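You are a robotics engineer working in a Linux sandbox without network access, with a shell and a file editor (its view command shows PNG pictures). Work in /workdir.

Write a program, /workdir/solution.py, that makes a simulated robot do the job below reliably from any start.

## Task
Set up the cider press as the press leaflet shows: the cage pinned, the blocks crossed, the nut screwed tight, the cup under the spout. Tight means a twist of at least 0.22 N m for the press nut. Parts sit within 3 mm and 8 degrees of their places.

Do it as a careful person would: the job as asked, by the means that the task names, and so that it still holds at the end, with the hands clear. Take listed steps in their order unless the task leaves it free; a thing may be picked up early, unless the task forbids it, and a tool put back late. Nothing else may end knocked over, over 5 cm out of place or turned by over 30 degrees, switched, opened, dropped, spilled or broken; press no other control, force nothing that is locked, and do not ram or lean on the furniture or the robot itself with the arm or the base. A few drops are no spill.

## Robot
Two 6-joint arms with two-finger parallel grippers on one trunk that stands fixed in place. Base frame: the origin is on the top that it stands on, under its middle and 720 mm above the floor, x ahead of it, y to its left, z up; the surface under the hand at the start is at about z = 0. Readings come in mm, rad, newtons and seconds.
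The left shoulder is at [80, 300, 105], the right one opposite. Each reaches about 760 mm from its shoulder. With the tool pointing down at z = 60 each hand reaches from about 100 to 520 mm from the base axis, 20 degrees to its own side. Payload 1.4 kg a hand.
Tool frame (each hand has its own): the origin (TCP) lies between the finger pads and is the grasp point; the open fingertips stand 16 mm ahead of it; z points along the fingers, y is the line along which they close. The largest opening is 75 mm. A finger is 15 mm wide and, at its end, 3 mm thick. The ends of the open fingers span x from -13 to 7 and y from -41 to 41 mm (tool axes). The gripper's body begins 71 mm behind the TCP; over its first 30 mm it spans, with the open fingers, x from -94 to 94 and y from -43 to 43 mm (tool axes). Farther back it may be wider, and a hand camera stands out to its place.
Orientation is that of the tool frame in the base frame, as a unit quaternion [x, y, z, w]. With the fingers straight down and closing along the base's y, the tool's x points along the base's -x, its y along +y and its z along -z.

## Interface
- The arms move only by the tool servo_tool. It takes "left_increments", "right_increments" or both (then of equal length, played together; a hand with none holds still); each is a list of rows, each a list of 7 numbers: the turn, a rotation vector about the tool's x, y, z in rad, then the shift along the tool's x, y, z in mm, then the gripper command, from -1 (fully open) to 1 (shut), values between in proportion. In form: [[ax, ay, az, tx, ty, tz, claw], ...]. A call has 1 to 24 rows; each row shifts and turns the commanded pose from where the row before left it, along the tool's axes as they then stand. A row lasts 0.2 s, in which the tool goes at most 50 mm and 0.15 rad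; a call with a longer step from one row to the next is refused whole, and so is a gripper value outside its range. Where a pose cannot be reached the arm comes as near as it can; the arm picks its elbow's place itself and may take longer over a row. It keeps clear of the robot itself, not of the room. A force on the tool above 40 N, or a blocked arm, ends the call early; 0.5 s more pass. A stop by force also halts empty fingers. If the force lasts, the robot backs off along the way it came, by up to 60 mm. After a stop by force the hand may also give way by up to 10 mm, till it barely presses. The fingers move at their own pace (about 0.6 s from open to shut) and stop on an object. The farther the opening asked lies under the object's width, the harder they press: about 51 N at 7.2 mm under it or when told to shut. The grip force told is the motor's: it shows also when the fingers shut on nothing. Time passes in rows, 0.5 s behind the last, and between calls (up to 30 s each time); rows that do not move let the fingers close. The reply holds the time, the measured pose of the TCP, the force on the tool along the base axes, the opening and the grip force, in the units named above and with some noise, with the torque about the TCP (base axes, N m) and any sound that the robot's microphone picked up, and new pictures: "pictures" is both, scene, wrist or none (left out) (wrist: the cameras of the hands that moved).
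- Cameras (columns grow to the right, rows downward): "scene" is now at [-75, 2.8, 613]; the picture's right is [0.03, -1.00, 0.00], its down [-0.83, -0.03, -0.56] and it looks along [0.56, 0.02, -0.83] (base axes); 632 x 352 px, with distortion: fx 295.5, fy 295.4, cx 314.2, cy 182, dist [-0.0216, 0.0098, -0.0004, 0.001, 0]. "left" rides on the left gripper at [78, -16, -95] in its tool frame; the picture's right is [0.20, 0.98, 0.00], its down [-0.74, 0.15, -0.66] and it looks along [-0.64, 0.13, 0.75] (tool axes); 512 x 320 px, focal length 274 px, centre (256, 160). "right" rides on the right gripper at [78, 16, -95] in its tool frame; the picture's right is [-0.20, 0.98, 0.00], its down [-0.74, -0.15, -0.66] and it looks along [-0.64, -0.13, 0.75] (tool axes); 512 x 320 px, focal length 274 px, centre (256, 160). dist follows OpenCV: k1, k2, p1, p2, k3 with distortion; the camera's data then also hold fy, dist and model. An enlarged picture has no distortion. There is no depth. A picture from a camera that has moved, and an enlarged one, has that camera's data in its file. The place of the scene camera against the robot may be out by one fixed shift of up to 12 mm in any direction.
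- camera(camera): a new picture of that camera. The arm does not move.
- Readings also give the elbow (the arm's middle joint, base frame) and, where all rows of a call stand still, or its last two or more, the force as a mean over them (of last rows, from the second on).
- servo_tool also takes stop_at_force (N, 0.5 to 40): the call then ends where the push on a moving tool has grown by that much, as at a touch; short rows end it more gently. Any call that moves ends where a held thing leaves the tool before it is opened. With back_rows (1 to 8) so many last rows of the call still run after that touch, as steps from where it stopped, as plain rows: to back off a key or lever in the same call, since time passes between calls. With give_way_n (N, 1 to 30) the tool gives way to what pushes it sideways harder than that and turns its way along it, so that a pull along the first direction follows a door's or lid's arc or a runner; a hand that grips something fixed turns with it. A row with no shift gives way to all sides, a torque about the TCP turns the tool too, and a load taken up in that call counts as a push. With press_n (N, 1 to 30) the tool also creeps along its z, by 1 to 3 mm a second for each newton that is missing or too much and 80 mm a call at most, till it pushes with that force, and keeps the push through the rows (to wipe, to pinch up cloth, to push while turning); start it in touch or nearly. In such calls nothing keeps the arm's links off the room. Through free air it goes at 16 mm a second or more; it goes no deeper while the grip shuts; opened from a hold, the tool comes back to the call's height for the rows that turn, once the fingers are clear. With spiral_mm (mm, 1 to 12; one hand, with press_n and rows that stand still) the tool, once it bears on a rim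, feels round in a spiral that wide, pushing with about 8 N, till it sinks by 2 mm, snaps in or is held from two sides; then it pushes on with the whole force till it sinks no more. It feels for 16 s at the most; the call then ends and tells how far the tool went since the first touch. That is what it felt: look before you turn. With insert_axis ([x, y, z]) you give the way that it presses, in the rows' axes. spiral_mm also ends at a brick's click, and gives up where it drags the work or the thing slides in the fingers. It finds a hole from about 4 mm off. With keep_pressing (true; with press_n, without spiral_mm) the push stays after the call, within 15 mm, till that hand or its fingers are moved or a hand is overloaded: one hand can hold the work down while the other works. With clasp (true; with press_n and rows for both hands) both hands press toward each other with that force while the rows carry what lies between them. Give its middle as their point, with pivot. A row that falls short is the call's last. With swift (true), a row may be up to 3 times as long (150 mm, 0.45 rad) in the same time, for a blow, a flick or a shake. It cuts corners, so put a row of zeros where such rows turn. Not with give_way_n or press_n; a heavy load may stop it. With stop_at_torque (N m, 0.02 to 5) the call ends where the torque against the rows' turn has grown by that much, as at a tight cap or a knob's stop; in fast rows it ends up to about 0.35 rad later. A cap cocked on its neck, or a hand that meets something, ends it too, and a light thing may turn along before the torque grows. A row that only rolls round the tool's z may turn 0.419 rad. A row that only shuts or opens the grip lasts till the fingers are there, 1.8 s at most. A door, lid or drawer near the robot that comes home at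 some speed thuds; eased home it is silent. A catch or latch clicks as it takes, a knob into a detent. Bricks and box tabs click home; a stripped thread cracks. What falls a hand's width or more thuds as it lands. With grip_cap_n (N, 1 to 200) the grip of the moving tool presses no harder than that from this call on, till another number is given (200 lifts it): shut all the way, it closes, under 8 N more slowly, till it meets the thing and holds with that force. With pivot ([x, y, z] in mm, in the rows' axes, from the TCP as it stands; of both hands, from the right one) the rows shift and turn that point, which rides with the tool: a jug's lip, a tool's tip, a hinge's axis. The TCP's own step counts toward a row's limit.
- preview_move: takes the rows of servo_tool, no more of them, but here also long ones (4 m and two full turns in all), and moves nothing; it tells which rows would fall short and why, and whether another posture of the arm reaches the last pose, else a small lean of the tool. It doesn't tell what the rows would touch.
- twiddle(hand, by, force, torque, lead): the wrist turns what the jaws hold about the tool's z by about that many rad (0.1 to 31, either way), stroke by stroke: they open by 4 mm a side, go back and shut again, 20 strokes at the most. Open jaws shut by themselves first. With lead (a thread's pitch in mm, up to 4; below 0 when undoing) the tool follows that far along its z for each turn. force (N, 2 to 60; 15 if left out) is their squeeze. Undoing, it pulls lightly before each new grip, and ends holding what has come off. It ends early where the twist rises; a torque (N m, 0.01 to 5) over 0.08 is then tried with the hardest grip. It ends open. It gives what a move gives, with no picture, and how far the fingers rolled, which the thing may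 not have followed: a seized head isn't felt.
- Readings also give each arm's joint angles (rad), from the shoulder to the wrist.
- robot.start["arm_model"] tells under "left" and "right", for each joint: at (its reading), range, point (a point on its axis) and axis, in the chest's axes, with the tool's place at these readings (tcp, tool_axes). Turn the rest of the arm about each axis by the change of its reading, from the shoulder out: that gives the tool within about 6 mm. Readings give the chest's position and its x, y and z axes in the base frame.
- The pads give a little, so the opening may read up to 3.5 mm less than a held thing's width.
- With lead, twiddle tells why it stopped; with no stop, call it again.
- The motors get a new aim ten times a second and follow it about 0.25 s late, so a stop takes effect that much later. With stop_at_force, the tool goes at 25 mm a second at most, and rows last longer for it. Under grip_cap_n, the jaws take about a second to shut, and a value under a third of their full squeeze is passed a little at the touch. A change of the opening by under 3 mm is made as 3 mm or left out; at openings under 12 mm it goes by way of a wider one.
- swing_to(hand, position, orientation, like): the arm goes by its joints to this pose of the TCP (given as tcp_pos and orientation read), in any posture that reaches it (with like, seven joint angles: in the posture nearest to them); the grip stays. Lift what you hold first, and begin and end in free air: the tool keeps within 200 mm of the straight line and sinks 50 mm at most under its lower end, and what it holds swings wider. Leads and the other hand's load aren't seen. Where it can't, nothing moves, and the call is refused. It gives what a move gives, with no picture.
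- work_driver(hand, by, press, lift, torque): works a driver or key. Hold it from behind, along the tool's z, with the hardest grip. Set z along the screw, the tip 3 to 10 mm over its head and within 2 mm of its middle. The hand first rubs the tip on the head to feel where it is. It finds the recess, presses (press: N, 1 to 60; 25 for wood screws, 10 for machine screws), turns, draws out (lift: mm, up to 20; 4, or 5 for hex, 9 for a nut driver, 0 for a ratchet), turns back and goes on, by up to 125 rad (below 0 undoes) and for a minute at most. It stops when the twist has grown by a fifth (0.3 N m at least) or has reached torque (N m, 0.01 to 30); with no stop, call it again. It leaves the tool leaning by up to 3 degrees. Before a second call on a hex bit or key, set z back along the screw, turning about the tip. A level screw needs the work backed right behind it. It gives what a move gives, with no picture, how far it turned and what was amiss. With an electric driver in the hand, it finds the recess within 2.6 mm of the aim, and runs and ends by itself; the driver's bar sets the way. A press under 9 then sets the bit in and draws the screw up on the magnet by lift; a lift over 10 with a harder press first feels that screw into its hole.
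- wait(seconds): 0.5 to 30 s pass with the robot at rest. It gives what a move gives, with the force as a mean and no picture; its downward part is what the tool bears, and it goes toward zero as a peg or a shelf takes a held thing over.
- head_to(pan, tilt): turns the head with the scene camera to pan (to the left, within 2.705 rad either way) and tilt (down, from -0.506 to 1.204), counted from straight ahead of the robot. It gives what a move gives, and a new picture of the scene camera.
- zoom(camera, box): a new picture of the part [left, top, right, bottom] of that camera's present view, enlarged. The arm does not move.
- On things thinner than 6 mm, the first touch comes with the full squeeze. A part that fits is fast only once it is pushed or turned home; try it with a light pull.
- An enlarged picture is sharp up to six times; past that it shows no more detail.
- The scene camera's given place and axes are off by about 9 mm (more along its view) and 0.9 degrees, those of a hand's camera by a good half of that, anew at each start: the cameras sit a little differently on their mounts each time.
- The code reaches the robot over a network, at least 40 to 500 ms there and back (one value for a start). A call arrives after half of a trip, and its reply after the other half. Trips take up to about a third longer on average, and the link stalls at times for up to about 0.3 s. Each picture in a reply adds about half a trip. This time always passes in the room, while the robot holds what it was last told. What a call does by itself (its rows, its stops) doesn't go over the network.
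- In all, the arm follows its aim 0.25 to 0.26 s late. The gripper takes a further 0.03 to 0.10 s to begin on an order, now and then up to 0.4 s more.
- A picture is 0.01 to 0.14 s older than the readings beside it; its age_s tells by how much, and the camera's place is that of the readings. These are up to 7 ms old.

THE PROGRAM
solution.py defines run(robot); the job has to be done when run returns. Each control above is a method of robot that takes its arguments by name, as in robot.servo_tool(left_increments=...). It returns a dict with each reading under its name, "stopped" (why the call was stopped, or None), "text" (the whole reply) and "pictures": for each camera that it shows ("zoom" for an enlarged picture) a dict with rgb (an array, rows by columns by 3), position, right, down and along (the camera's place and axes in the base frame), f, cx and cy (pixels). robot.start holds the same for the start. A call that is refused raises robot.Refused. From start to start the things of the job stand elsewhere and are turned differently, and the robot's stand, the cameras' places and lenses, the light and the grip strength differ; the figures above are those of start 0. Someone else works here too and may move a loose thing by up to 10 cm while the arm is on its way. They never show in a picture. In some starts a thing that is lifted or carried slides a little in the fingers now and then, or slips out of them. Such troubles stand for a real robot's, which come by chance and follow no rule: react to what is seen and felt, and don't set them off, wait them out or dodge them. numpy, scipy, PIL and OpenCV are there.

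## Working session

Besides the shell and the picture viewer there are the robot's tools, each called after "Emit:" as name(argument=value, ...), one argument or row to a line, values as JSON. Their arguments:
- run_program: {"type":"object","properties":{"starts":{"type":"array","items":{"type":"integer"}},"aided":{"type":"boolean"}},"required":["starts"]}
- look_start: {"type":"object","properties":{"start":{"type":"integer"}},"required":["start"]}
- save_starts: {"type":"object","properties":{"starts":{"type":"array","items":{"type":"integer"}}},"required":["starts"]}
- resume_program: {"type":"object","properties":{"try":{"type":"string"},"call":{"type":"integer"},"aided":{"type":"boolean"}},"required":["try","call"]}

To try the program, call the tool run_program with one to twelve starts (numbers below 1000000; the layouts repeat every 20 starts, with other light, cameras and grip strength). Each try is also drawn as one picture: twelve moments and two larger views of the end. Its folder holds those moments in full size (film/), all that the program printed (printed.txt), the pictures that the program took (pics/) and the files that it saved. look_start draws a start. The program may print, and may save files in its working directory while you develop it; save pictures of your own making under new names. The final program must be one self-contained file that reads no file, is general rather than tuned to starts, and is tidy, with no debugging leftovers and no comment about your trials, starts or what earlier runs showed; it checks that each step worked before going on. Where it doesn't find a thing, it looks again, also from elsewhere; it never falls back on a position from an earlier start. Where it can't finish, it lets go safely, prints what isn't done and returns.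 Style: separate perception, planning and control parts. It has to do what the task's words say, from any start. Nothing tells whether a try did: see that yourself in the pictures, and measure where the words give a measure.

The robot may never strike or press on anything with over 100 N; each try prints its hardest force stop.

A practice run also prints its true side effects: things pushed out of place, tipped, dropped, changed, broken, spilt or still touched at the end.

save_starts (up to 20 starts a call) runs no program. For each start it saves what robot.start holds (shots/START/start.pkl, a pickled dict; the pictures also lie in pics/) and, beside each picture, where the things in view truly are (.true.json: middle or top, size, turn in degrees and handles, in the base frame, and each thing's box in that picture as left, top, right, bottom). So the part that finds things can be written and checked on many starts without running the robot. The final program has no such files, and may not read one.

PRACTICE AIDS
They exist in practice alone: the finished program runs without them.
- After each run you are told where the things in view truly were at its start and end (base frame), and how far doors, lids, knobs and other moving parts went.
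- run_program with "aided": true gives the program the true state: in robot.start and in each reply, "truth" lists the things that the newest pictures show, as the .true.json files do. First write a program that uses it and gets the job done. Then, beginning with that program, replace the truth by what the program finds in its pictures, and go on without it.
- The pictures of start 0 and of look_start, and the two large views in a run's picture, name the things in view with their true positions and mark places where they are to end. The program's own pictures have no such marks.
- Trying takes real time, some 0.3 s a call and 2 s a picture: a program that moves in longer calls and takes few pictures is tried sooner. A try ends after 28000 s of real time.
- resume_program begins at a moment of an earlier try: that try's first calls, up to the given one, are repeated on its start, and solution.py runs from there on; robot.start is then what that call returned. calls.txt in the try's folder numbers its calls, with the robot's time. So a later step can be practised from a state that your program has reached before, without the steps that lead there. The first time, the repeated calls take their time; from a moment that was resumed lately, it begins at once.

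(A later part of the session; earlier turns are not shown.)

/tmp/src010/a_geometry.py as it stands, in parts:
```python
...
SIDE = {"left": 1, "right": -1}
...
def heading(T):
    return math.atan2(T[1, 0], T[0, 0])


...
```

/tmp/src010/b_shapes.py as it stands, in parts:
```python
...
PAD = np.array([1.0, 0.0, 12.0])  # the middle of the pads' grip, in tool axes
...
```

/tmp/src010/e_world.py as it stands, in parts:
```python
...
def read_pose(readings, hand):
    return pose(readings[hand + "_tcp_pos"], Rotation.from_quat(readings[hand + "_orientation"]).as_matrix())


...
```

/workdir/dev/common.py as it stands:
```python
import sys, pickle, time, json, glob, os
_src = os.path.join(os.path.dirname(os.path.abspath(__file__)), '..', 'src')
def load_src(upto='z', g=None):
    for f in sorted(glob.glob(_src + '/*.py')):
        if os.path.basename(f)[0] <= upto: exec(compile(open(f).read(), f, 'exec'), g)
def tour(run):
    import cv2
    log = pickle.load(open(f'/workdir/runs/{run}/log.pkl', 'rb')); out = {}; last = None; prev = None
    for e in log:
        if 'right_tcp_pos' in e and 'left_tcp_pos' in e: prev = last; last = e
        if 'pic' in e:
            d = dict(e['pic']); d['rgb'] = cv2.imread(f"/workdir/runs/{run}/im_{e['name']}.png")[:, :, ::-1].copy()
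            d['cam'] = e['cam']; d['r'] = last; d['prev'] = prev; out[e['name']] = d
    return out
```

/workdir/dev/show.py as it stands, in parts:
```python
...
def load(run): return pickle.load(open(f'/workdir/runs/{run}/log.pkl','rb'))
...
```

Emit:
run_program(
  starts=[22,23,27,28,29,33],
  aided=true,
)

```text
start 22: the program ran to its end; ended at 602 s after 562 calls; force stops 0; side effects: none; picture: runs/010_start22/film.png
truly, at the start (base frame, mm): low-eyed cage half middle [408.0, 371.0, 53.0], turned 91.0 degrees; high-eyed cage half middle [367.0, 253.0, 53.0], turned -85.0 degrees; locking pin middle [260.0, 148.0, 45.0], turned -85.0 degrees; half-moon lid middle [249.0, -528.0, 26.0], turned -153.0 degrees; locking pin middle [315.0, 152.0, 45.0], turned -85.0 degrees; half-moon lid middle [386.0, -469.0, 26.0], turned -88.0 degrees; pressing block middle [230.0, -334.0, 21.0], turned -88.0 degrees; pressing block middle [463.0, -170.0, 11.0], turned 80.0 degrees; pressing block middle [334.0, -330.0, 21.0], turned -88.0 degrees; pressing block middle [386.0, -328.0, 21.0], turned -88.0 degrees; thrust plate middle [569.0, -169.0, 6.0], turned -74.0 degrees; thrust washer middle [254.0, 371.0, 15.0], turned -173.0 degrees; tasting cup middle [530.0, 14.0, 19.0], turned -16.0 degrees; press nut middle [465.0, -460.0, 23.0], turned -88.0 degrees; cage board middle [346.0, 265.0, 22.0], turned -85.0 degrees; block board middle [348.0, -415.0, 9.0], turned -88.0 degrees
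truly, at the end (base frame, mm): low-eyed cage half middle [292.0, -121.0, 93.0], turned -90.0 degrees; high-eyed cage half middle [292.0, -187.0, 93.0], turned -90.0 degrees; locking pin middle [378.0, -153.0, 120.0], turned -144.0 degrees; half-moon lid middle [323.0, -155.0, 124.0], turned -90.0 degrees; locking pin middle [206.0, -154.0, 120.0], turned -130.0 degrees; half-moon lid middle [262.0, -155.0, 124.0], turned 90.0 degrees; pressing block middle [291.0, -186.0, 131.0], turned 0.0 degrees; pressing block middle [292.0, -123.0, 131.0], turned -1.0 degrees; pressing block middle [325.0, -155.0, 153.0], turned -90.0 degrees; pressing block middle [260.0, -155.0, 153.0], turned 90.0 degrees; thrust plate middle [569.0, -169.0, 6.0], turned -74.0 degrees; thrust washer middle [254.0, 371.0, 15.0], turned -173.0 degrees; tasting cup middle [530.0, 14.0, 19.0], turned -16.0 degrees; press nut middle [465.0, -460.0, 23.0], turned -88.0 degrees; cider press middle [280.0, -155.0, 104.0], turned -90.0 degrees; cage board middle [346.0, 265.0, 22.0], turned -85.0 degrees
Trouble: no plate is found within reach.
Trouble: no plate is found within reach.
Trouble: no plate is found within reach.
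Trouble: no plate is found within reach.
Trouble: no plate is found within reach.
Trouble: no plate is found within reach.
Trouble: no plate is found within reach.
Not done: the thrust plate, the washer, the press nut, the cup.

start 23: the program ran to its end; ended at 1346 s after 953 calls; force stops 0; side effects: none; picture: runs/010_start23/film.png
truly, at the start (base frame, mm): low-eyed cage half middle [275.0, 393.0, 53.0], turned -69.0 degrees; high-eyed cage half middle [365.0, 257.0, 53.0], turned -90.0 degrees; locking pin middle [250.0, 160.0, 45.0], turned -90.0 degrees; half-moon lid middle [283.0, -475.0, 26.0], turned -90.0 degrees; locking pin middle [305.0, 160.0, 45.0], turned -90.0 degrees; half-moon lid middle [378.0, -476.0, 26.0], turned -90.0 degrees; pressing block middle [227.0, -334.0, 21.0], turned -90.0 degrees; pressing block middle [441.0, -415.0, 21.0], turned -83.0 degrees; pressing block middle [331.0, -335.0, 21.0], turned -90.0 degrees; pressing block middle [383.0, -335.0, 21.0], turned -90.0 degrees; thrust plate middle [462.0, -167.0, 6.0], turned -90.0 degrees; thrust washer middle [259.0, -6.0, 5.0], turned -48.0 degrees; tasting cup middle [513.0, 109.0, 19.0], turned 5.0 degrees; press nut middle [170.0, -445.0, 13.0], turned -126.0 degrees; cage board middle [345.0, 270.0, 22.0], turned -90.0 degrees; block board middle [342.0, -420.0, 9.0], turned -90.0 degrees
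truly, at the end (base frame, mm): low-eyed cage half middle [290.0, -123.0, 93.0], turned -89.0 degrees; high-eyed cage half middle [290.0, -191.0, 93.0], turned -89.0 degrees; locking pin middle [376.0, -156.0, 120.0], turned -126.0 degrees; half-moon lid middle [263.0, -155.0, 124.0], turned 90.0 degrees; locking pin middle [203.0, -158.0, 120.0], turned -128.0 degrees; half-moon lid middle [324.0, -155.0, 124.0], turned -90.0 degrees; pressing block middle [292.0, -187.0, 131.0], turned 0.0 degrees; pressing block middle [389.0, 157.0, 21.0], turned 2.0 degrees; pressing block middle [290.0, -122.0, 131.0], turned 2.0 degrees; pressing block middle [142.0, 102.0, 11.0], turned 0.0 degrees; thrust plate middle [219.0, 54.0, 6.0], turned -30.0 degrees; thrust washer middle [259.0, -6.0, 5.0], turned -48.0 degrees; tasting cup middle [513.0, 109.0, 19.0], turned 5.0 degrees; press nut middle [170.0, -445.0, 13.0], turned -126.0 degrees; cage board middle [345.0, 270.0, 22.0], turned -90.0 degrees; cider press middle [280.0, -155.0, 104.0], turned -90.0 degrees
Trouble: the lid does not go into its place.
Trouble: the arm was stopped on its way.
Trouble: the lid does not go into its place.
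ions)
                    ~~~~~~~~~~~~~~~~~~~~~^^^^^^^^^^^^^^^^^^^^^^^^^^^^^^^^^^^^^^^^^^^
  File "solution.py", line 2712, in call
    try: r = getattr(self.robot, name)(**kw)
             ~~~~~~~~~~~~~~~~~~~~~~~~~^^^^^^
           ~~~~~~~~~~~~^^
    nap()
    ~~~^^
       ~~~~~~~~~~~~~^^^^^^^^^^^^^^^^^^^^
  File "solution.py", line 2758, in boom
    def boom(*a): raise RuntimeError('watchdog')
                  ^^^^^^^^^^^^^^^^^^^^^^^^^^^^^^
RuntimeError: watchdog

start 27: the program ran to its end; ended at 979 s after 775 calls; force stops 0; side effects: none; picture: runs/010_start27/film.png
truly, at the start (base frame, mm): low-eyed cage half middle [310.0, 436.0, 49.0], turned -50.0 degrees; high-eyed cage half middle [364.0, 254.0, 53.0], turned -85.0 degrees; locking pin middle [257.0, 149.0, 45.0], turned -85.0 degrees; half-moon lid middle [297.0, -462.0, 26.0], turned -90.0 degrees; locking pin middle [312.0, 153.0, 45.0], turned -85.0 degrees; half-moon lid middle [392.0, -462.0, 26.0], turned -90.0 degrees; pressing block middle [127.0, -427.0, 11.0], turned -134.0 degrees; pressing block middle [209.0, -304.0, 20.0], turned -28.0 degrees; pressing block middle [345.0, -321.0, 21.0], turned -90.0 degrees; pressing block middle [397.0, -321.0, 21.0], turned -90.0 degrees; thrust plate middle [543.0, -104.0, 6.0], turned -79.0 degrees; thrust washer middle [270.0, -10.0, 5.0], turned 45.0 degrees; tasting cup middle [451.0, 7.0, 19.0], turned -98.0 degrees; press nut middle [471.0, -456.0, 23.0], turned -90.0 degrees; cage board middle [343.0, 266.0, 22.0], turned -85.0 degrees; block board middle [356.0, -406.0, 9.0], turned -90.0 degrees
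truly, at the end (base frame, mm): low-eyed cage half middle [292.0, -122.0, 93.0], turned -90.0 degrees; high-eyed cage half middle [292.0, -188.0, 93.0], turned -90.0 degrees; locking pin middle [378.0, -155.0, 120.0], turned -145.0 degrees; half-moon lid middle [262.0, -155.0, 123.0], turned 90.0 degrees; locking pin middle [206.0, -155.0, 120.0], turned -129.0 degrees; half-moon lid middle [324.0, -155.0, 123.0], turned -90.0 degrees; pressing block middle [291.0, -186.0, 131.0], turned 0.0 degrees; pressing block middle [260.0, -155.0, 153.0], turned -90.0 degrees; pressing block middle [323.0, -154.0, 153.0], turned -90.0 degrees; pressing block middle [292.0, -123.0, 131.0], turned 179.0 degrees; thrust plate middle [292.0, -155.0, 170.0], turned -89.0 degrees; thrust washer middle [293.0, -155.0, 181.0], turned 92.0 degrees; tasting cup middle [152.0, -154.0, 19.0], turned 110.0 degrees; press nut middle [292.0, -155.0, 199.0], turned -12.0 degrees; cider press middle [280.0, -155.0, 104.0], turned -90.0 degrees; cage board middle [343.0, 266.0, 22.0], turned -85.0 degrees
Trouble: the fingers did not get to the cup.
The press is set up.

start 28: the program ran to its end; ended at 875 s after 621 calls; force stops 0; side effects: none; picture: runs/010_start28/film.png
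truly, at the start (base frame, mm): low-eyed cage half middle [589.0, 38.0, 43.0], turned 130.0 degrees; high-eyed cage half middle [329.0, 260.0, 53.0], turned -89.0 degrees; locking pin middle [215.0, 162.0, 45.0], turned -89.0 degrees; half-moon lid middle [222.0, -512.0, 26.0], turned 85.0 degrees; locking pin middle [270.0, 163.0, 45.0], turned -89.0 degrees; half-moon lid middle [371.0, -487.0, 26.0], turned -90.0 degrees; pressing block middle [168.0, -397.0, 11.0], turned -93.0 degrees; pressing block middle [271.0, -346.0, 21.0], turned -90.0 degrees; pressing block middle [323.0, -346.0, 21.0], turned -90.0 degrees; pressing block middle [375.0, -346.0, 21.0], turned -90.0 degrees; thrust plate middle [444.0, -346.0, 23.0], turned 0.0 degrees; thrust washer middle [180.0, 272.0, 14.0], turned -155.0 degrees; tasting cup middle [154.0, 112.0, 19.0], turned 125.0 degrees; press nut middle [449.0, -480.0, 23.0], turned -90.0 degrees; cage board middle [308.0, 273.0, 22.0], turned -89.0 degrees; cider press middle [280.0, -155.0, 104.0], turned -90.0 degrees
truly, at the end (base frame, mm): low-eyed cage half middle [291.0, -122.0, 93.0], turned -90.0 degrees; high-eyed cage half middle [292.0, -189.0, 93.0], turned -90.0 degrees; locking pin middle [378.0, -155.0, 120.0], turned -135.0 degrees; half-moon lid middle [261.0, -156.0, 123.0], turned 91.0 degrees; locking pin middle [205.0, -156.0, 120.0], turned -123.0 degrees; half-moon lid middle [323.0, -154.0, 123.0], turned -90.0 degrees; pressing block middle [292.0, -124.0, 131.0], turned -1.0 degrees; pressing block middle [291.0, -187.0, 131.0], turned 0.0 degrees; pressing block middle [323.0, -155.0, 153.0], turned -90.0 degrees; pressing block middle [261.0, -155.0, 153.0], turned 91.0 degrees; thrust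 plate middle [293.0, -155.0, 170.0], turned 90.0 degrees; thrust washer middle [129.0, 297.0, 5.0], turned -163.0 degrees; tasting cup middle [154.0, 112.0, 19.0], turned 125.0 degrees; press nut middle [449.0, -480.0, 23.0], turned -90.0 degrees; cider press middle [280.0, -155.0, 104.0], turned -90.0 degrees; cage board middle [308.0, 273.0, 22.0], turned -89.0 degrees
Trouble: there is no room for the fingers at the washer.
Trouble: the washer is not where it was.
Trouble: no washer is found within reach.
Trouble: no washer is found within reach.
Trouble: no washer is found within reach.
Trouble: no washer is found within reach.
Trouble: no washer is found within reach.
Not done: the washer, the press nut, the cup.

start 29: the program ran to its end; ended at 1022 s after 809 calls; force stops 0; side effects: none; picture: runs/010_start29/film.png
truly, at the start (base frame, mm): low-eyed cage half middle [387.0, 423.0, 49.0], turned -123.0 degrees; high-eyed cage half middle [371.0, 259.0, 53.0], turned -91.0 degrees; locking pin middle [254.0, 165.0, 45.0], turned -91.0 degrees; half-moon lid middle [194.0, -464.0, 23.0], turned -114.0 degrees; locking pin middle [309.0, 164.0, 45.0], turned -91.0 degrees; half-moon lid middle [392.0, -462.0, 26.0], turned -90.0 degrees; pressing block middle [199.0, -331.0, 17.0], turned -69.0 degrees; pressing block middle [293.0, -321.0, 21.0], turned -90.0 degrees; pressing block middle [345.0, -321.0, 21.0], turned -90.0 degrees; pressing block middle [397.0, -321.0, 21.0], turned -90.0 degrees; thrust plate middle [466.0, -321.0, 23.0], turned 0.0 degrees; thrust washer middle [518.0, 26.0, 5.0], turned -1.0 degrees; tasting cup middle [489.0, -129.0, 19.0], turned -131.0 degrees; press nut middle [471.0, -456.0,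 23.0], turned -90.0 degrees; cage board middle [352.0, 273.0, 22.0], turned -91.0 degrees; block board middle [356.0, -406.0, 9.0], turned -90.0 degrees
truly, at the end (base frame, mm): low-eyed cage half middle [291.0, -122.0, 93.0], turned -90.0 degrees; high-eyed cage half middle [291.0, -188.0, 93.0], turned -90.0 degrees; locking pin middle [377.0, -155.0, 120.0], turned -136.0 degrees; half-moon lid middle [262.0, -156.0, 124.0], turned 90.0 degrees; locking pin middle [205.0, -154.0, 120.0], turned -133.0 degrees; half-moon lid middle [324.0, -156.0, 123.0], turned -90.0 degrees; pressing block middle [292.0, -123.0, 131.0], turned -1.0 degrees; pressing block middle [324.0, -155.0, 153.0], turned -91.0 degrees; pressing block middle [261.0, -155.0, 153.0], turned -91.0 degrees; pressing block middle [293.0, -187.0, 131.0], turned 0.0 degrees; thrust plate middle [293.0, -155.0, 170.0], turned 89.0 degrees; thrust washer middle [293.0, -155.0, 181.0], turned -4.0 degrees; tasting cup middle [153.0, -154.0, 19.0], turned -117.0 degrees; press nut middle [292.0, -155.0, 199.0], turned -64.0 degrees; cider press middle [280.0, -155.0, 104.0], turned -90.0 degrees; cage board middle [352.0, 273.0, 22.0], turned -91.0 degrees
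Trouble: the fingertip did not get between the nut's wings.
Trouble: the fingertip did not get between the nut's wings.
Trouble: the fingertip did not get between the nut's wings.
Trouble: the fingertip did not get between the nut's wings.
The press is set up.

start 33: the program ran to its end; ended at 1224 s after 971 calls; force stops 0; side effects: none; picture: runs/010_start33/film.png
truly, at the start (base frame, mm): low-eyed cage half middle [371.0, 456.0, 48.0], turned -60.0 degrees; high-eyed cage half middle [340.0, 253.0, 53.0], turned -94.0 degrees; locking pin middle [219.0, 164.0, 45.0], turned -94.0 degrees; half-moon lid middle [220.0, -453.0, 26.0], turned -143.0 degrees; locking pin middle [274.0, 160.0, 45.0], turned -94.0 degrees; half-moon lid middle [373.0, -471.0, 26.0], turned -90.0 degrees; pressing block middle [222.0, -330.0, 21.0], turned -90.0 degrees; pressing block middle [274.0, -330.0, 21.0], turned -90.0 degrees; pressing block middle [326.0, -330.0, 21.0], turned -90.0 degrees; pressing block middle [378.0, -330.0, 21.0], turned -90.0 degrees; thrust plate middle [527.0, -152.0, 6.0], turned 48.0 degrees; thrust washer middle [443.0, 126.0, 13.0], turned -167.0 degrees; tasting cup middle [521.0, 212.0, 19.0], turned -151.0 degrees; press nut middle [451.0, -466.0, 23.0], turned -90.0 degrees; cage board middle [321.0, 268.0, 22.0], turned -94.0 degrees; block board middle [336.0, -415.0, 9.0], turned -90.0 degrees
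truly, at the end (base frame, mm): low-eyed cage half middle [290.0, -122.0, 93.0], turned -90.0 degrees; high-eyed cage half middle [289.0, -189.0, 93.0], turned -90.0 degrees; locking pin middle [376.0, -156.0, 120.0], turned -136.0 degrees; half-moon lid middle [323.0, -155.0, 123.0], turned -90.0 degrees; locking pin middle [203.0, -155.0, 120.0], turned -137.0 degrees; half-moon lid middle [262.0, -156.0, 123.0], turned 90.0 degrees; pressing block middle [293.0, -122.0, 131.0], turned 179.0 degrees; pressing block middle [323.0, -154.0, 153.0], turned -90.0 degrees; pressing block middle [261.0, -156.0, 153.0], turned -89.0 degrees; pressing block middle [294.0, -188.0, 131.0], turned -1.0 degrees; thrust plate middle [293.0, -156.0, 170.0], turned 91.0 degrees; thrust washer middle [292.0, -155.0, 181.0], turned 120.0 degrees; tasting cup middle [152.0, -155.0, 19.0], turned 176.0 degrees; press nut middle [292.0, -155.0, 199.0], turned -11.0 degrees; cider press middle [280.0, -155.0, 104.0], turned -90.0 degrees; cage board middle [321.0, 268.0, 22.0], turned -94.0 degrees
Trouble: the cup does not go into its place.
Not done: the low-eyed cage half.
```

```bash
cd /workdir; export OMP_NUM_THREADS=1 OPENBLAS_NUM_THREADS=1; for s in 27 33; do python3 dev/show.py 010_start$s | cut -c1-420; done
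```

```text
 0>begin  25>make_room 
25>do low-eyed cage half 25>take low-eyed half left 1.7 37>lower 
73>do high-eyed cage half 73>take high-eyed half left 2.4 via 83>lower  102>take high-eyed half right 0.5 113>lower 
144>do far locking pin 144>take pin right 0.2 155>lower 
176>do locking pin by spout 176>take pin right 0.3 186>lower 
210>do far lid 210>take lid right 1.4 220>lower 
240>do near lid 240>take lid right 2.0 249>lower 
278>do left lower block 278>take block right 3.0 292>lower 
314>do right lower block 314>take block right 3.3 325>lower 
349>do far upper block 349>take block right 1.3 360>lower 
410>do near upper block 410>look_again block 410>look_for block 420>take block right 1.9 430>lower 
448>do thrust plate 448>take plate right 1.7 460>lower 
489>do washer 489>look_again washer 489>look_for washer 499>drag washer left 515>take washer right 3.2 527>lower  555>review 
557>do press nut 557>take nut right 0.2 567>lower  592>review 
594>do press nut 594>screw press nut nut 594>stir nut 607>stir nut 617>stroke nut 629>stroke nut 644>stroke nut 658>stroke nut 672>stroke nut 693>stroke nut
719>do cup 719>take cup right 1.6 728!take fingers did not get to cup 728>recover 
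738>do cup 738>take cup right 1.6 749>lower  772>review  775>leave 
 0>begin  21>make_room 
21>do low-eyed cage half 21>take low-eyed half left 1.7 35>lower 
72>do high-eyed cage half 72>take high-eyed half left 2.5 via 80>lower  92>take high-eyed half right 0.6 102>lower 
133>do far locking pin 133>take pin right 0.2 143>lower 
167>do locking pin by spout 167>take pin right 0.3 176>lower 
202>do far lid 202>take lid right 2.8 215>lower 
242>do near lid 242>take lid right 2.2 via 252>lower  267>take lid right 0.5 275>lower 
333>do left lower block 333>take block right 3.5 via 344>lower  358>take block right 1.4 367>lower 
395>do right lower block 395>take block right 3.5 via 403>lower  420>take block right 1.4 428>lower 
450>do far locking pin 450>take pin right 0.2 460>lower 
478>do far upper block 478>take block right 1.8 487>lower 
523>do near upper block 523>take block right 3.3 via 532>lower  548>take block left 1.1 559>lower 
588>do thrust plate 588>take plate right 2.3 602>lower 
628>do washer 628>take washer left 3.2 637>lower  664>review 
666>do press nut 666>take nut right 0.3 675>lower  697>review 
699>do press nut 699>screw press nut nut 699>stir nut 712>stir nut 723>stroke nut 737>stroke nut 751>stroke nut 766>stroke nut 781>stroke nut 802>stroke nut
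828>do cup 828>take cup left 1.7 841>lower  873!lower cup does not go into its place 873>recover  874>set_down cup 874>lower 
899>do cup 899>take cup left 3.1 via 911>lower  931>take cup right 1.4 943>lower  968>review  971>leave 
```

View /workdir/runs/010_start27/film.png

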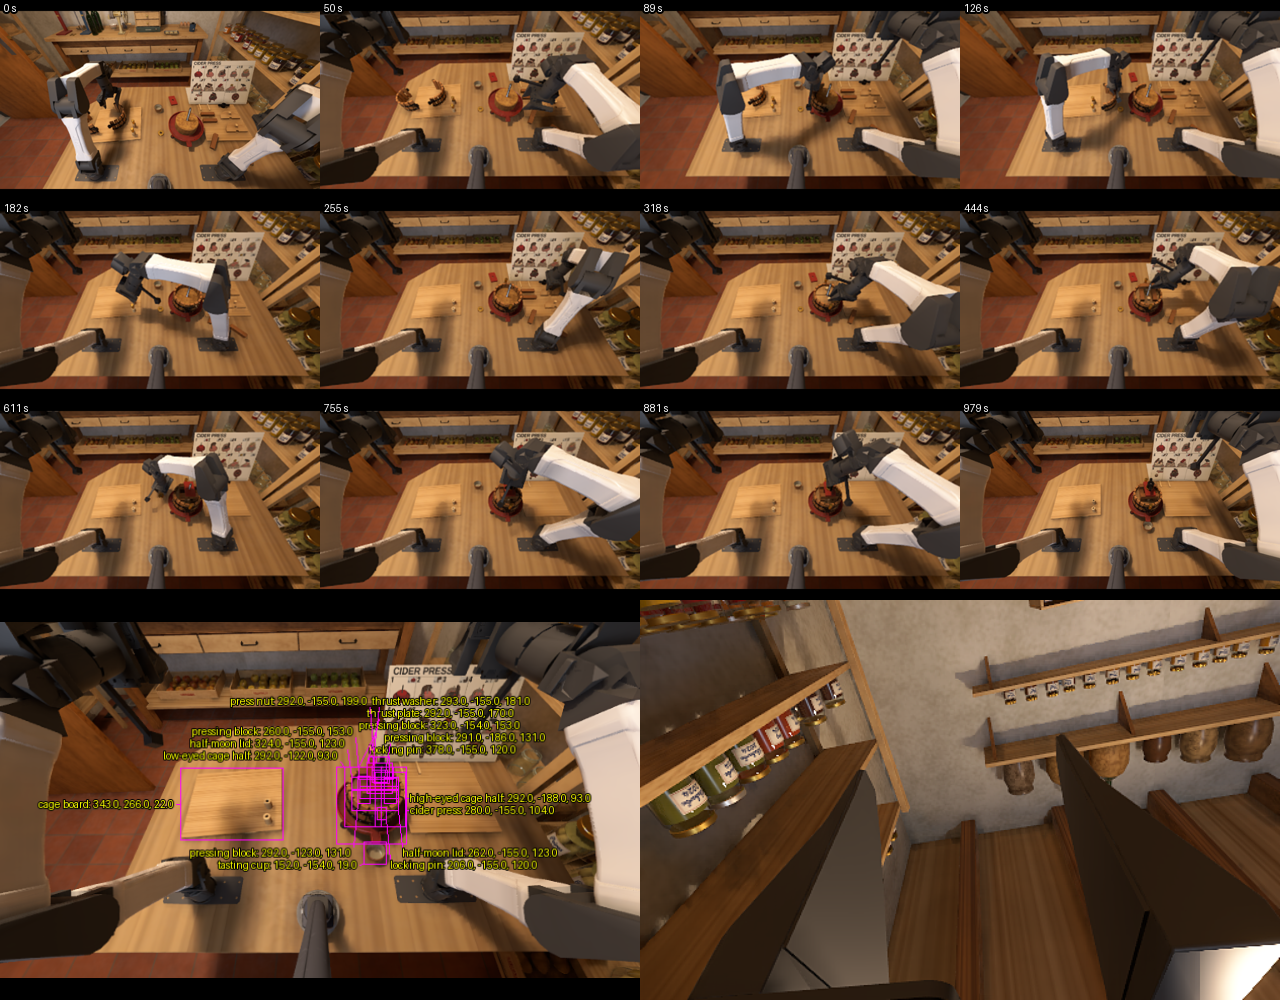

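```bash
cd /workdir; ls runs/010_start27 runs/010_start27/film; cat runs/010_start27/printed.txt | tail -5; export OMP_NUM_THREADS=1; cat dev/tq.py; python3 dev/tq.py 010_start27 672 719 | cut -c1-150
```

```text
runs/010_start27:
calls.txt
film
film.png
log.pkl
pics
printed.txt
solution.py

runs/010_start27/film:
00_0s.png
01_50s.png
02_89s.png
03_126s.png
04_182s.png
05_255s.png
06_318s.png
07_444s.png
08_611s.png
09_755s.png
10_881s.png
11_979s.png
Trouble: the fingers did not get to the cup.
The press is set up.
"""tq.py RUN a b: twist reading, hand heading and the nut's truth"""
from show import *
LOG,EV=load(sys.argv[1]); a,b=map(int,sys.argv[2:4])
for i in range(a,min(b+1,len(LOG))):
    n,kw,r=LOG[i]; t=[t for t in r.get('truth',[]) if t['name']=='press nut']
    for h in SIDE:
        if h+'_increments' in kw:
            T=read_pose(r,h); lever=T[:3,:3]@PAD/1000; tw=(r[h+'_wrist_torque']-np.cross(lever,r[h+'_ft_force']))[2]
            print(i,h[0],'n%d'%len(kw[h+'_increments']),'g%.0f/%.0f'%(r[h+'_finger_gap'],r[h+'_grip_force']),'tw %.2f'%tw,'hd %.0f'%np.degrees(heading(T)),*[(x['turn'] if 'turn' in x else x.get('yaw'),x['centre'][2],x['tilt']) for x in t],(r.get('stopped') or '')[:12],end=' | ' if i%3 else '\n')
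673 l n16 g47/0 tw -0.01 hd 171 (101.0, 199.0, 0)  | 674 r n15 g47/0 tw -0.04 hd -91 (101.0, 199.0, 0)  | 676 r n5 g47/0 tw 0.04 hd -96 (101.0, 199.0,
679 r n8 g47/0 tw 0.01 hd -97 (101.0, 199.0, 0)  | 680 r n1 g31/43 tw -0.02 hd -97 (100.0, 199.0, 0)  | 681 r n22 g31/43 tw 0.13 hd 177 (19.0, 199.0, 
682 r n8 g31/43 tw -0.12 hd 161 (3.0, 199.0, 0) stopped in r | 683 r n4 g31/43 tw 0.12 hd 160 (3.0, 199.0, 0)  | 684 r n4 g31/43 tw 0.30 hd 159 (2.0, 
685 r n4 g31/43 tw 0.31 hd 157 (0.0, 199.0, 0)  | 686 r n4 g31/43 tw 0.49 hd 156 (-1.0, 199.0, 0)  | 687 r n4 g31/43 tw 0.42 hd 154 (-2.0, 199.0, 0) 
688 r n4 g31/43 tw 0.36 hd 153 (-4.0, 199.0, 0)  | 689 r n4 g31/43 tw 0.41 hd 151 (-5.0, 199.0, 0)  | 690 r n1 g47/0 tw 0.08 hd 149 (-5.0, 199.0, 0) 
691 r n5 g47/0 tw 0.03 hd 149 (-5.0, 199.0, 0)  | 694 r n10 g47/0 tw -0.08 hd -163 (-5.0, 199.0, 0)  | 696 r n6 g47/0 tw -0.06 hd -163 (-5.0, 199.0, 0
698 r n8 g47/0 tw -0.11 hd -162 (-5.0, 199.0, 0)  | 699 r n2 g47/0 tw 0.01 hd -162 (-5.0, 199.0, 0) 
700 r n1 g31/41 tw -0.02 hd -162 (-5.0, 199.0, 0)  | 701 r n13 g31/41 tw -0.28 hd -163 (-5.0, 199.0, 0) stopped in r | 702 r n4 g31/42 tw 0.27 hd -163
703 r n4 g31/41 tw 0.42 hd -164 (-6.0, 199.0, 0)  | 704 r n4 g31/41 tw 0.33 hd -165 (-6.0, 199.0, 0)  | 705 r n4 g31/42 tw 0.44 hd -167 (-7.0, 199.0, 
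706 r n4 g31/41 tw 0.50 hd -169 (-8.0, 199.0, 0)  | 707 r n4 g31/41 tw 0.46 hd -170 (-8.0, 199.0, 0)  | 708 r n4 g31/41 tw 0.42 hd -173 (-9.0, 199.0, 
709 r n4 g31/40 tw 0.32 hd -175 (-9.0, 199.0, 0)  | 710 r n4 g31/39 tw 0.25 hd -178 (-9.0, 199.0, 0)  | 711 r n4 g31/39 tw 0.17 hd -180 (-9.0, 199.0, 
712 r n4 g31/38 tw 0.42 hd 179 (-10.0, 199.0, 0)  | 713 r n4 g31/38 tw 0.51 hd 178 (-10.0, 199.0, 0)  | 714 r n4 g31/38 tw 0.57 hd 177 (-11.0, 199.0, 
715 r n4 g31/38 tw 0.52 hd 175 (-12.0, 199.0, 0)  | 716 r n1 g47/0 tw 0.07 hd 172 (-12.0, 199.0, 0)  | 717 r n11 g47/0 tw 0.06 hd 172 (-12.0, 199.0, 0
```

```bash
cd /workdir; export OMP_NUM_THREADS=1; python3 - <<'E'
import pickle
LOG,EV=pickle.load(open('runs/010_start27/log.pkl','rb'))
print([t for t in LOG[717][2]['truth'] if t['name'] in('press nut','cider press')]); print(LOG[701][2]['text'][:300])
E
cat > dev/tq.py <<'E'
"""tq.py RUN a b: twist reading, hand heading and the nut's truth while the hub is held"""
from show import *
LOG,EV=load(sys.argv[1]); a,b=map(int,sys.argv[2:4])
for i in range(a,min(b+1,len(LOG))):
    n,kw,r=LOG[i]; t=[t for t in r.get('truth',[]) if t['name']=='press nut']
    for h in SIDE:
        if h+'_increments' in kw and 26<r[h+'_finger_gap']<35:
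            T=read_pose(r,h); lever=T[:3,:3]@PAD/1000; tw=(r[h+'_wrist_torque']-np.cross(lever,r[h+'_ft_force']))[2]
            if 'grip_cap_n' in kw: print('\n',i,h[0],end=': ')
            print('%.2f@%.0f/%s(%.0f)%s'%(tw,np.degrees(heading(T)),*['%.0f'%x.get('turn',x.get('yaw')) for x in t] or '?',r[h+'_grip_force'],'S'*bool(r.get('stopped'))),end=' ')
print()
E
python3 dev/tq.py 010_start33 723 828; python3 dev/show.py 010_start29 | cut -c1-520 | tail -12; python3 dev/tq.py 010_start29 620 809
```

```text
[{'name': 'press nut', 'centre': [292.0, -155.0, 199.0], 'size': [80.0, 32.0, 26.0], 'yaw': -12.0, 'tilt': 0, 'foot_top_z': [186.0, 212.0]}, {'name': 'cider press', 'centre': [280.0, -155.0, 104.0], 'size': [202.0, 226.0, 209.0], 'yaw': -90.0, 'tilt': 0, 'foot_top_z': [0.0, 209.0]}]
clock: 880.8
left_tcp_pos: [368.6, 308.7, 411.4]
left_orientation: [0.004, 0.766, 0.017, 0.643]
left_ft_force: [0.1, 0.7, 0.5]
left_wrist_torque: [-0.02, 0.01, 0.0]
left_finger_gap: 46.6
left_grip_force: 0.0
left_joint angles: [-0.026, -0.527, 0.0, 1.635, 0.635, 1.566, -0.033]
left_elbow: [-53.2, 29
366>do right lower block 366>take block right 3.5 via 376>lower  393>take block right 1.4 403>lower 
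427>do far upper block 427>take block right 1.6 436>lower 
466>do near upper block 466>take block right 3.2 477>lower 
499>do thrust plate 499>take plate right 5.6 via 508>lower  521>take plate right 0.7 529>lower 
554>do washer 554>take washer right 4.0 562>lower  585>review 
587>do press nut 587>take nut right 0.8 598>lower  624>review 
626>do press nut 626>screw press nut nut 626>stir nut 637>stir nut 641!stir fingertip did not get between nut's wings 641>recover  650>review 
651>do press nut 651>screw press nut nut 651>stir nut 655!stir fingertip did not get between nut's wings 655>recover  664>review 
665>do press nut 665>screw press nut nut 665>stir nut 669!stir fingertip did not get between nut's wings 669>recover  678>review 
679>do press nut 679>screw press nut nut 679>stir nut 684!stir fingertip did not get between nut's wings 684>recover  693>review 
694>do press nut 694>screw press nut nut 694>stir nut 707>stroke nut 721>stroke nut 735>stroke nut 748>stroke nut
772>do cup 772>take cup right 1.7 782>lower  806>review  809>leave   File "/workdir/dev/tq.py", line 10
    print('%.2f@%.0f/%s(%.0f)%s'%(tw,np.degrees(heading(T)),*['%.0f'%x.get('turn',x.get('yaw')) for x in t] or '?',r[h+'_grip_force'],'S'*bool(r.get('stopped'))),end=' ')
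                                                                                                            ^^
SyntaxError: invalid syntax
  File "/workdir/dev/tq.py", line 10
    print('%.2f@%.0f/%s(%.0f)%s'%(tw,np.degrees(heading(T)),*['%.0f'%x.get('turn',x.get('yaw')) for x in t] or '?',r[h+'_grip_force'],'S'*bool(r.get('stopped'))),end=' ')
                                                                                                            ^^
SyntaxError: invalid syntax
```

```bash
cd /workdir; export OMP_NUM_THREADS=1; sed -i "s/\*\['%.0f'%x.get('turn',x.get('yaw')) for x in t\] or '?'/''.join('%.0f'%x['yaw'] for x in t)/" dev/tq.py; python3 dev/tq.py 010_start33 760 828;  python3 dev/tq.py 010_start29 715 772; python3 dev/show.py 010_start29 626 656 | cut -c1-200
```

```text
 760 r: 0.04@-111/-109(45) 0.03@165/165(45) 0.02@158/159(45) 
 776 l: 0.01@149/159(43) 0.13@86/100(44) 
 790 r: -0.12@-97/100(43) 0.19@-177/19(43) -0.18@168/3(43)S 0.27@168/2(43) 0.30@166/1(43) 0.24@165/0(43) 0.26@163/-2(43) 0.29@162/-3(43) 0.35@160/-5(43) 
 809 r: -0.05@-157/-4(43) -0.08@-157/-4(44)S 0.22@-157/-4(43) 0.36@-158/-5(43) 0.40@-159/-5(43) 0.44@-160/-6(43) 0.56@-162/-7(43) 0.44@-164/-8(44) 0.36@-166/-8(43) 0.24@-169/-8(42) 0.20@-170/-8(40) 0.21@-173/-8(39) 0.38@-173/-8(40) 0.55@-174/-9(40) 0.51@-175/-10(40) 0.45@-177/-11(39) 

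 715 r: -0.02@-90/-93(45) 0.07@-174/-178(44) 0.02@161/156(44) 
 730 l: 0.01@159/156(46) 0.16@77/80(47) 
 742 r: 0.00@-99/80(47) 0.05@-179/-2(47) 0.02@161/-22(47) 
 757 l: 0.06@145/-22(47) -0.06@108/-51(49)S 0.33@108/-52(48) 0.35@106/-53(49) 0.47@104/-55(49) 0.49@103/-56(49) 0.52@101/-57(48) 0.46@100/-59(49) 0.60@98/-60(49) 0.68@96/-62(48) 0.65@94/-63(49) 0.71@93/-65(49) 
626 zoom 
 626>do press nut
 626>screw press nut nut
 626>stir nut
627 t756 r n12 d258.6 (299.3 -131.7 248.1) F(0 -1 0) g0.0 
628 camera pres? (2.0 9.6 0.5) nut (2.3 10.0 0.9) t2/0
629 zoom pres (2.0 9.6 0.5) nut (2.2 10.0 1.0) t2/0
630 t758 r n9 d28.2 (298.4 -130.6 218.4) F(1 0 1) g0.0 stop_at_f=18.0   
631 t764 r n22 d31.3 (269.3 -142.9 219.8) F(-1 -2 0) g0.0 
632 t768 r n21 d32.9 (270.8 -173.8 221.6) F(1 -2 2) g0.0 
633 t773 r n21 d31.7 (294.7 -187.0 220.9) F(3 1 3) g0.0 
634 t778 r n21 d57.9 (318.1 -146.1 214.7) F(-2 -1 -2) g0.0 
635 t780 r n10 d62.8 (318.5 -145.4 274.9) F(1 0 -1) g0.0 
636 camera  pres? (2.0 9.6 0.5) nut (2.8 9.6 0.4) t2/0
637 zoom pres (1.9 9.7 0.5) nut? (2.7 9.6 0.4) t2/0
 637>stir nut
638 t783 r n3 d70.3 (261.4 -167.5 244.4) F(3 1 5) g0.0 
639 camera pres? (1.9 9.6 0.4) nut? (2.8 9.7 0.4) t2/0
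640 zoom pres (1.9 9.6 0.4) nut? (2.8 9.7 0.4) t2/0
641 t786 r n9 d30.4 (260.1 -168.2 224.9) F(-0 -1 5) g0.0 stop_at_f=18.0 
 641!stir fingertip did not get between nut's wings
 641>recover 
 641>withdraw left
 641>withdraw right
642 t787 r n6 d39.4 (261.3 -167.6 251.2) F(-0 0 -1) g0.0 
643 t790 r n11 d244.1 (359.8 -313.0 404.8) F(-1 2 -3) g0.0 
644 zoom 
645 zoom 
646 zoom 
647 zoom 
648 zoom 
649 zoom 
650 zoom 
 650>review 
651 zoom 
 651>do press nut
 651>screw press nut nut
 651>stir nut
652 t795 r n12 d253.2 (260.1 -167.6 242.3) F(-2 -3 -5) g0.0 
653 camera pres? (2.0 9.6 0.4) nut? (2.8 9.7 0.4) t2/0
654 zoom pres (2.0 9.6 0.4) nut? (2.8 9.7 0.4) t2/0
655 t798 r n9 d28.4 (259.4 -167.7 224.3) F(1 -1 6) g0.0 stop_at_f=18.0 
 655!stir fingertip did not get between nut's wings
 655>recover 
 655>withdraw left
 655>withdraw right
656 t800 r n6 d39.4 (261.0 -167.3 250.6) F(-1 -0 -2) g0.0 
```

```bash
cd /workdir; export OMP_NUM_THREADS=1; cat dev/look.py; python3 - <<'E'
import sys; sys.path.insert(0,'dev')
from show import *
LOG,EV=load('010_start29')
for e in EV:
    if e['tag']=='op' and 626<=e['call']<=708 and e['op'] in('find_turn','turn_frame'):
        T=[x[1] for x in e['after'] if x[0]=='nut'][0]; tr=[t['yaw'] for t in LOG[e['call']][2].get('truth',[]) if t['name']=='press nut']
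        print(e['call'],e['op'],e['result'],'%.0f'%np.degrees(heading(T)),tr)
E
COLS=3 SC=1 python3 dev/look.py 010_start29 636 637 639 640 651 653
```

```text
"""look.py RUN calls..: montage of pictures with the LOGGED estimate drawn in (fast). SC, COLS, MOST env; a call 'sN' shows the survey ending at N"""
from perc import *
run=sys.argv[1]; R=Replay(run); ims=[]
for a in sys.argv[2:]:
    i=int(a.lstrip('s')); c,d=list(R.reply(i)['pictures'].items())[0]
    P=merged_picture([R.reply(k)['pictures']['zoom'] for k in range(i-6,i+1)]) if a[0]=='s' else Picture(d,'scene' if c=='zoom' else c)
    e=[e for e in R.EV if 'op' in e and e['call']<=i][-1]; eye=e.get('eye') if e['call']==i else None
    th=[(BY[r[0]].shape,r[1]) for r in e['after'] if not r[3] or os.environ.get('LOST')]
    sc=float(os.environ.get('SC',1.25))*(0.7 if a[0]=='s' else 1)
    im=overlay(None,P,sc,th,eye if eye is not None else P.told,int(os.environ.get('MOST',130)) if eye is not None else 0)
    cv2.putText(im,a,(3,16),0,0.6,(0,255,255),2); ims.append(im)
montage(ims,int(os.environ.get('COLS',2)))
630 turn_frame None -14 [-16.0]
636 find_turn True 110 [-6.0]
701 turn_frame None 92 [-12.0]
706 find_turn True -92 [-93.0]
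707 turn_frame None 89 [-93.0]
```

View /workdir/tmp/m.png

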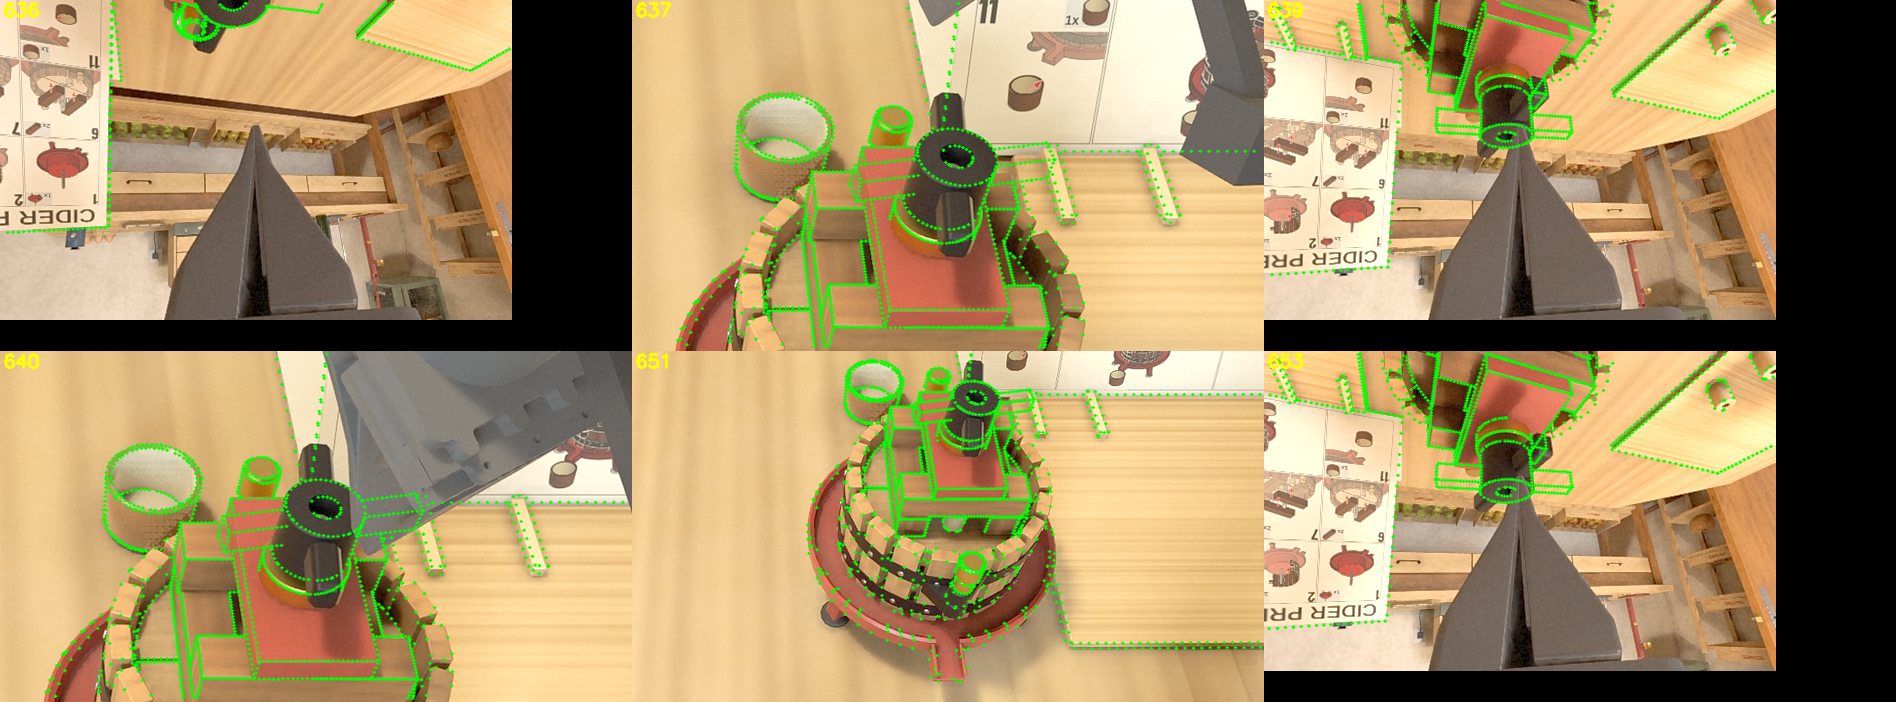

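```bash
cd /workdir; sed -n 95,254p src/c_vision.py
```

```text
        for solids, margin in blockers:
            keep[keep] = ~solids.hide(points[keep], eye[:3, 3], margin)
        normals = unit((b - a)[k][:, ::-1] * [1, -1])
        beyond = picture.project(eye, apply(T, local + 0.2 * outward))[0] - pixels
        normals *= np.where((beyond * normals).sum(1) < 0, -1, 1)[:, None]
        self.index, self.share, self.local, self.points = index[keep], share[keep], local[keep], points[keep]
        self.pixels, self.depth, self.normals = pixels[keep], depth[keep], normals[keep]
        self.outline = outline[self.index]
        self.look = np.where(self.outline, shape.look[self.index], PLAIN)
        self.weight = shape.weight[self.index] * np.where(self.outline, 1, 0.6)
        self.scale = picture.f / self.depth
        flat = (self.pixels - picture.middle) / picture.f
        pull = np.column_stack([self.normals, -(self.normals * flat).sum(1)]) * self.scale[:, None] @ eye[:3, :3].T
        self.jacobian = np.hstack([pull, np.cross(self.points, pull)])

    def __len__(self):
        return len(self.index)

    def tint(self, picture):
        """The usual step of each channel from outside the outline to inside it."""
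        spots, across = self.pixels[self.outline], (self.scale[:, None] * self.normals)[self.outline]
        if not len(spots):
            return np.zeros(3)
        inside, outside = (cv2.remap(picture.channels, at[None].astype(np.float32), None, cv2.INTER_LINEAR)[0]
                           for at in (spots - 3 * across, spots + 10 * across))
        return np.median(inside - outside, axis=0)


def edge_maps(channels, spread, floor=0.05):
    """Eight maps, one for each direction of the edge normal, of how near such an edge lies."""
    gx, gy = (cv2.Sobel(channels, cv2.CV_32F, *d, scale=0.25) for d in ((1, 0), (0, 1)))
    xx, yy, xy = (gx * gx).sum(-1), (gy * gy).sum(-1), (gx * gy).sum(-1)
    size, angle = np.sqrt(xx + yy), 0.5 * np.arctan2(2 * xy, xx - yy)
    sharp = np.maximum(size - cv2.GaussianBlur(size, (0, 0), 2.5), 0) ** 2
    strength = sharp / (sharp + (floor / 2) ** 2)
    sector = np.round(angle * 16 / np.pi).astype(np.int8) % 16
    kernel = cv2.getStructuringElement(cv2.MORPH_ELLIPSE, (2 * spread + 1,) * 2)
    maps = []
    for k in range(8):
        share = np.roll(np.array([1, 0.9, 0.35] + [0] * 11 + [0.35, 0.9], np.float32), 2 * k)
        near = cv2.GaussianBlur(cv2.dilate(strength * share[sector], kernel), (0, 0), 0.7 * spread)
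        maps.append(near - 0.5 * cv2.blur(near, (10 * spread + 1,) * 2))
    return maps


def sectors(normals):
    return np.round(np.arctan2(normals[:, 1], normals[:, 0]) * 8 / np.pi).astype(int) % 8


def peaks(score, count, apart):
    """The best few maxima of a map as (value, column, row)."""
    score, found = score.copy(), []
    for _ in range(count):
        _, value, _, (x, y) = cv2.minMaxLoc(score)
        found.append((value, x, y))
        cv2.circle(score, (x, y), apart, -9, -1)
    return found


def likely_shifts(picture, samples, shift_cov, slack):
    """Shifts in the picture that lay the samples on edges; `slack` is the misfit left after shifting."""
    shrink = float(np.clip(slack / 1.5, 1, 4))
    reach = int(min(3.2 * math.sqrt(np.linalg.eigvalsh(shift_cov)[1]), 260) / shrink) + 2
    spots = samples.pixels / shrink
    corner = np.floor(spots.min(0)) - reach
    size = (np.ceil(spots.max(0)) - corner).astype(int) + reach + 2
    source = picture.channels if shrink < 1.3 else cv2.GaussianBlur(picture.channels, (0, 0), 0.4 * shrink)
    patch = cv2.warpAffine(source, np.array([[shrink, 0, corner[0] * shrink], [0, shrink, corner[1] * shrink]]),
                           tuple(size), flags=cv2.WARP_INVERSE_MAP | cv2.INTER_LINEAR, borderMode=cv2.BORDER_REPLICATE)
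    maps, span = edge_maps(patch, 1 if slack < 1.5 else 2), 2 * reach + 1
    score = np.zeros((span, span), np.float32)
    for (x, y), k, weight in zip(np.round(spots - corner).astype(int) - reach, sectors(samples.normals), samples.weight):
        score += weight * maps[k][y:y + span, x:x + span]
    shifts = np.stack(np.meshgrid(*[np.arange(-reach, reach + 1) * shrink] * 2), -1)
    far = ((shifts @ np.linalg.inv(shift_cov)) * shifts).sum(-1)
    best = peaks((score / samples.weight.sum() - 0.004 * far).astype(np.float32), 3, 4)
    return [shifts[y, x] for value, x, y in best if value >= best[0][0] - 0.08]


class Fit:
    """Where a picture shows a shape. Twists are the shape's, against the eye, in the shape's own axes."""

    SCATTER = np.vstack([np.zeros(6), np.random.default_rng(0).normal(size=(39, 6))])

    def __init__(self, shape, T, picture, eye, cov, blockers=(), shifts=True):
        self.shape, self.prior, self.picture, self.eye, self.blockers = shape, T, picture, eye, blockers
        self.cov, self.stiffness = cov, np.linalg.inv(cov + 1e-10 * np.eye(6))
        self.pose, self.twist, self.match, self.seen, self.score = T, np.zeros(6), 0.0, 0.0, -1.0
        self.samples = samples = Samples(shape, T, picture, eye, blockers)
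        if len(samples) < 10:
            return
        starts = self.starts(samples) if shifts else [(np.zeros(6), cov)]
        tries = [self.refine(start, spread, 40) for start, spread in starts]
        tries = [t for t in tries if t]
        result = max(tries, key=lambda t: t["score"]) if tries else None
        for reach in (5, 3):
            result = result and self.refine(result["twist"], result["cov"] * 30, 8 if reach > 3 else 1, reach)
        if result:
            self.__dict__.update(result)

    def starts(self, samples):
        J = samples.jacobian @ adjoint(self.prior)
        if np.sqrt(((J @ self.cov) * J).sum(1)).mean() < 3.5:
            return [(np.zeros(6), self.cov)]
        middle, step = samples.local.mean(0), np.diag([0.1] * 3 + [0.001] * 3)
        here = self.picture.project(self.eye, apply(self.prior, middle))[0]
        A = np.array([(self.picture.project(self.eye, apply(moved(self.prior, d), middle))[0] - here) / d.sum()
                      for d in step]).T
        shift_cov = A @ self.cov @ A.T + 4 * np.eye(2)
        gain = self.cov @ A.T @ np.linalg.inv(shift_cov)
        left = self.cov - gain @ A @ self.cov
        slack = math.sqrt(max(((J @ left) * J).sum(1).mean() - 3.5, 0.5))
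        return [(gain @ shift, left) for shift in likely_shifts(self.picture, samples, shift_cov, slack)]

    def refine(self, start, spread, count, reach=None):
        """Draws `count` scattered guesses onto the nearest edges and keeps the best."""
        T = moved(self.prior, start)
        samples = Samples(self.shape, T, self.picture, self.eye, self.blockers)
        if len(samples) < 10:
            return None
        J = samples.jacobian @ adjoint(T)
        values, vectors = np.linalg.eigh(spread)
        guesses = self.SCATTER[:count] @ (vectors * np.sqrt(values.clip(0))).T
        sigma = np.sqrt(((J @ spread) * J).sum(1).mean())
        reach = reach or int(np.clip(3 * sigma + 2, 4, 36))
        strength, offset = self.picture.steps_across(samples.pixels, samples.normals, samples.look, reach)
        order = np.argsort(-strength, axis=1)[:, :2 + reach // 5]
        strength, offset = (np.take_along_axis(v, order, 1).astype(np.float32) for v in (strength, offset))
        noise = np.hypot(0.45, 0.22 * samples.scale)
        trust = samples.weight * np.minimum(samples.spacing / samples.scale / 6, 1) / noise ** 2
        outer = (J[:, :, None] * J[:, None]).reshape(-1, 36)
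        for widening in np.geomspace(max(reach / 6, 0.8), 0.3, 7 if count > 1 else 4):
            width = np.hypot(widening, 1.5 * noise).astype(np.float32)
            miss = (offset - (guesses @ J.T).astype(np.float32)[..., None]) / width[:, None]
            pull = strength ** 2 * np.exp(-0.5 * miss ** 2)
            total = pull.sum(-1)
            weight = trust * total / (total + 0.3)
            information = (weight @ outer).reshape(-1, 6, 6)
            drive = (weight * (pull * offset).sum(-1) / (total + 1e-9)) @ J
            guesses = np.linalg.solve(information + self.stiffness, (drive - self.stiffness @ start)[..., None])[..., 0]
        miss = (offset - (guesses @ J.T)[..., None]) / (2 * noise[:, None])
        hit = (strength * np.exp(-0.5 * miss ** 2)).max(-1)
        match = hit @ samples.weight / samples.weight.sum()
        far = (((start + guesses) @ self.stiffness) * (start + guesses)).sum(1)
        score = match - 0.003 * far
        k = score.argmax()
        found = moved(T, guesses[k])
        return {"pose": found, "twist": twist_between(self.prior, found), "match": match[k], "score": score[k],
                "far": far[k], "information": information[k], "drive": drive[k] + information[k] @ start,
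                "cov": np.linalg.inv(information[k] + self.stiffness), "samples": samples, "hit": hit[k],
                "seen": len(samples) / max(samples.in_view, 1)}


def mark_shows(kind, T, picture, eye, blockers):
    """How strongly the edges that tell a kind from its look-alikes show at this pose."""
    samples = Samples(kind.mark, T, picture, eye, [(kind.shape.solids.at(T), -0.8), *blockers], most=80)
    if len(samples) < 6:
        return 0.35
    strength = picture.steps_across(samples.pixels, samples.normals, samples.look, 1 + int(samples.scale.mean()))[0]
    return strength.max(1) @ samples.weight / samples.weight.sum()
```

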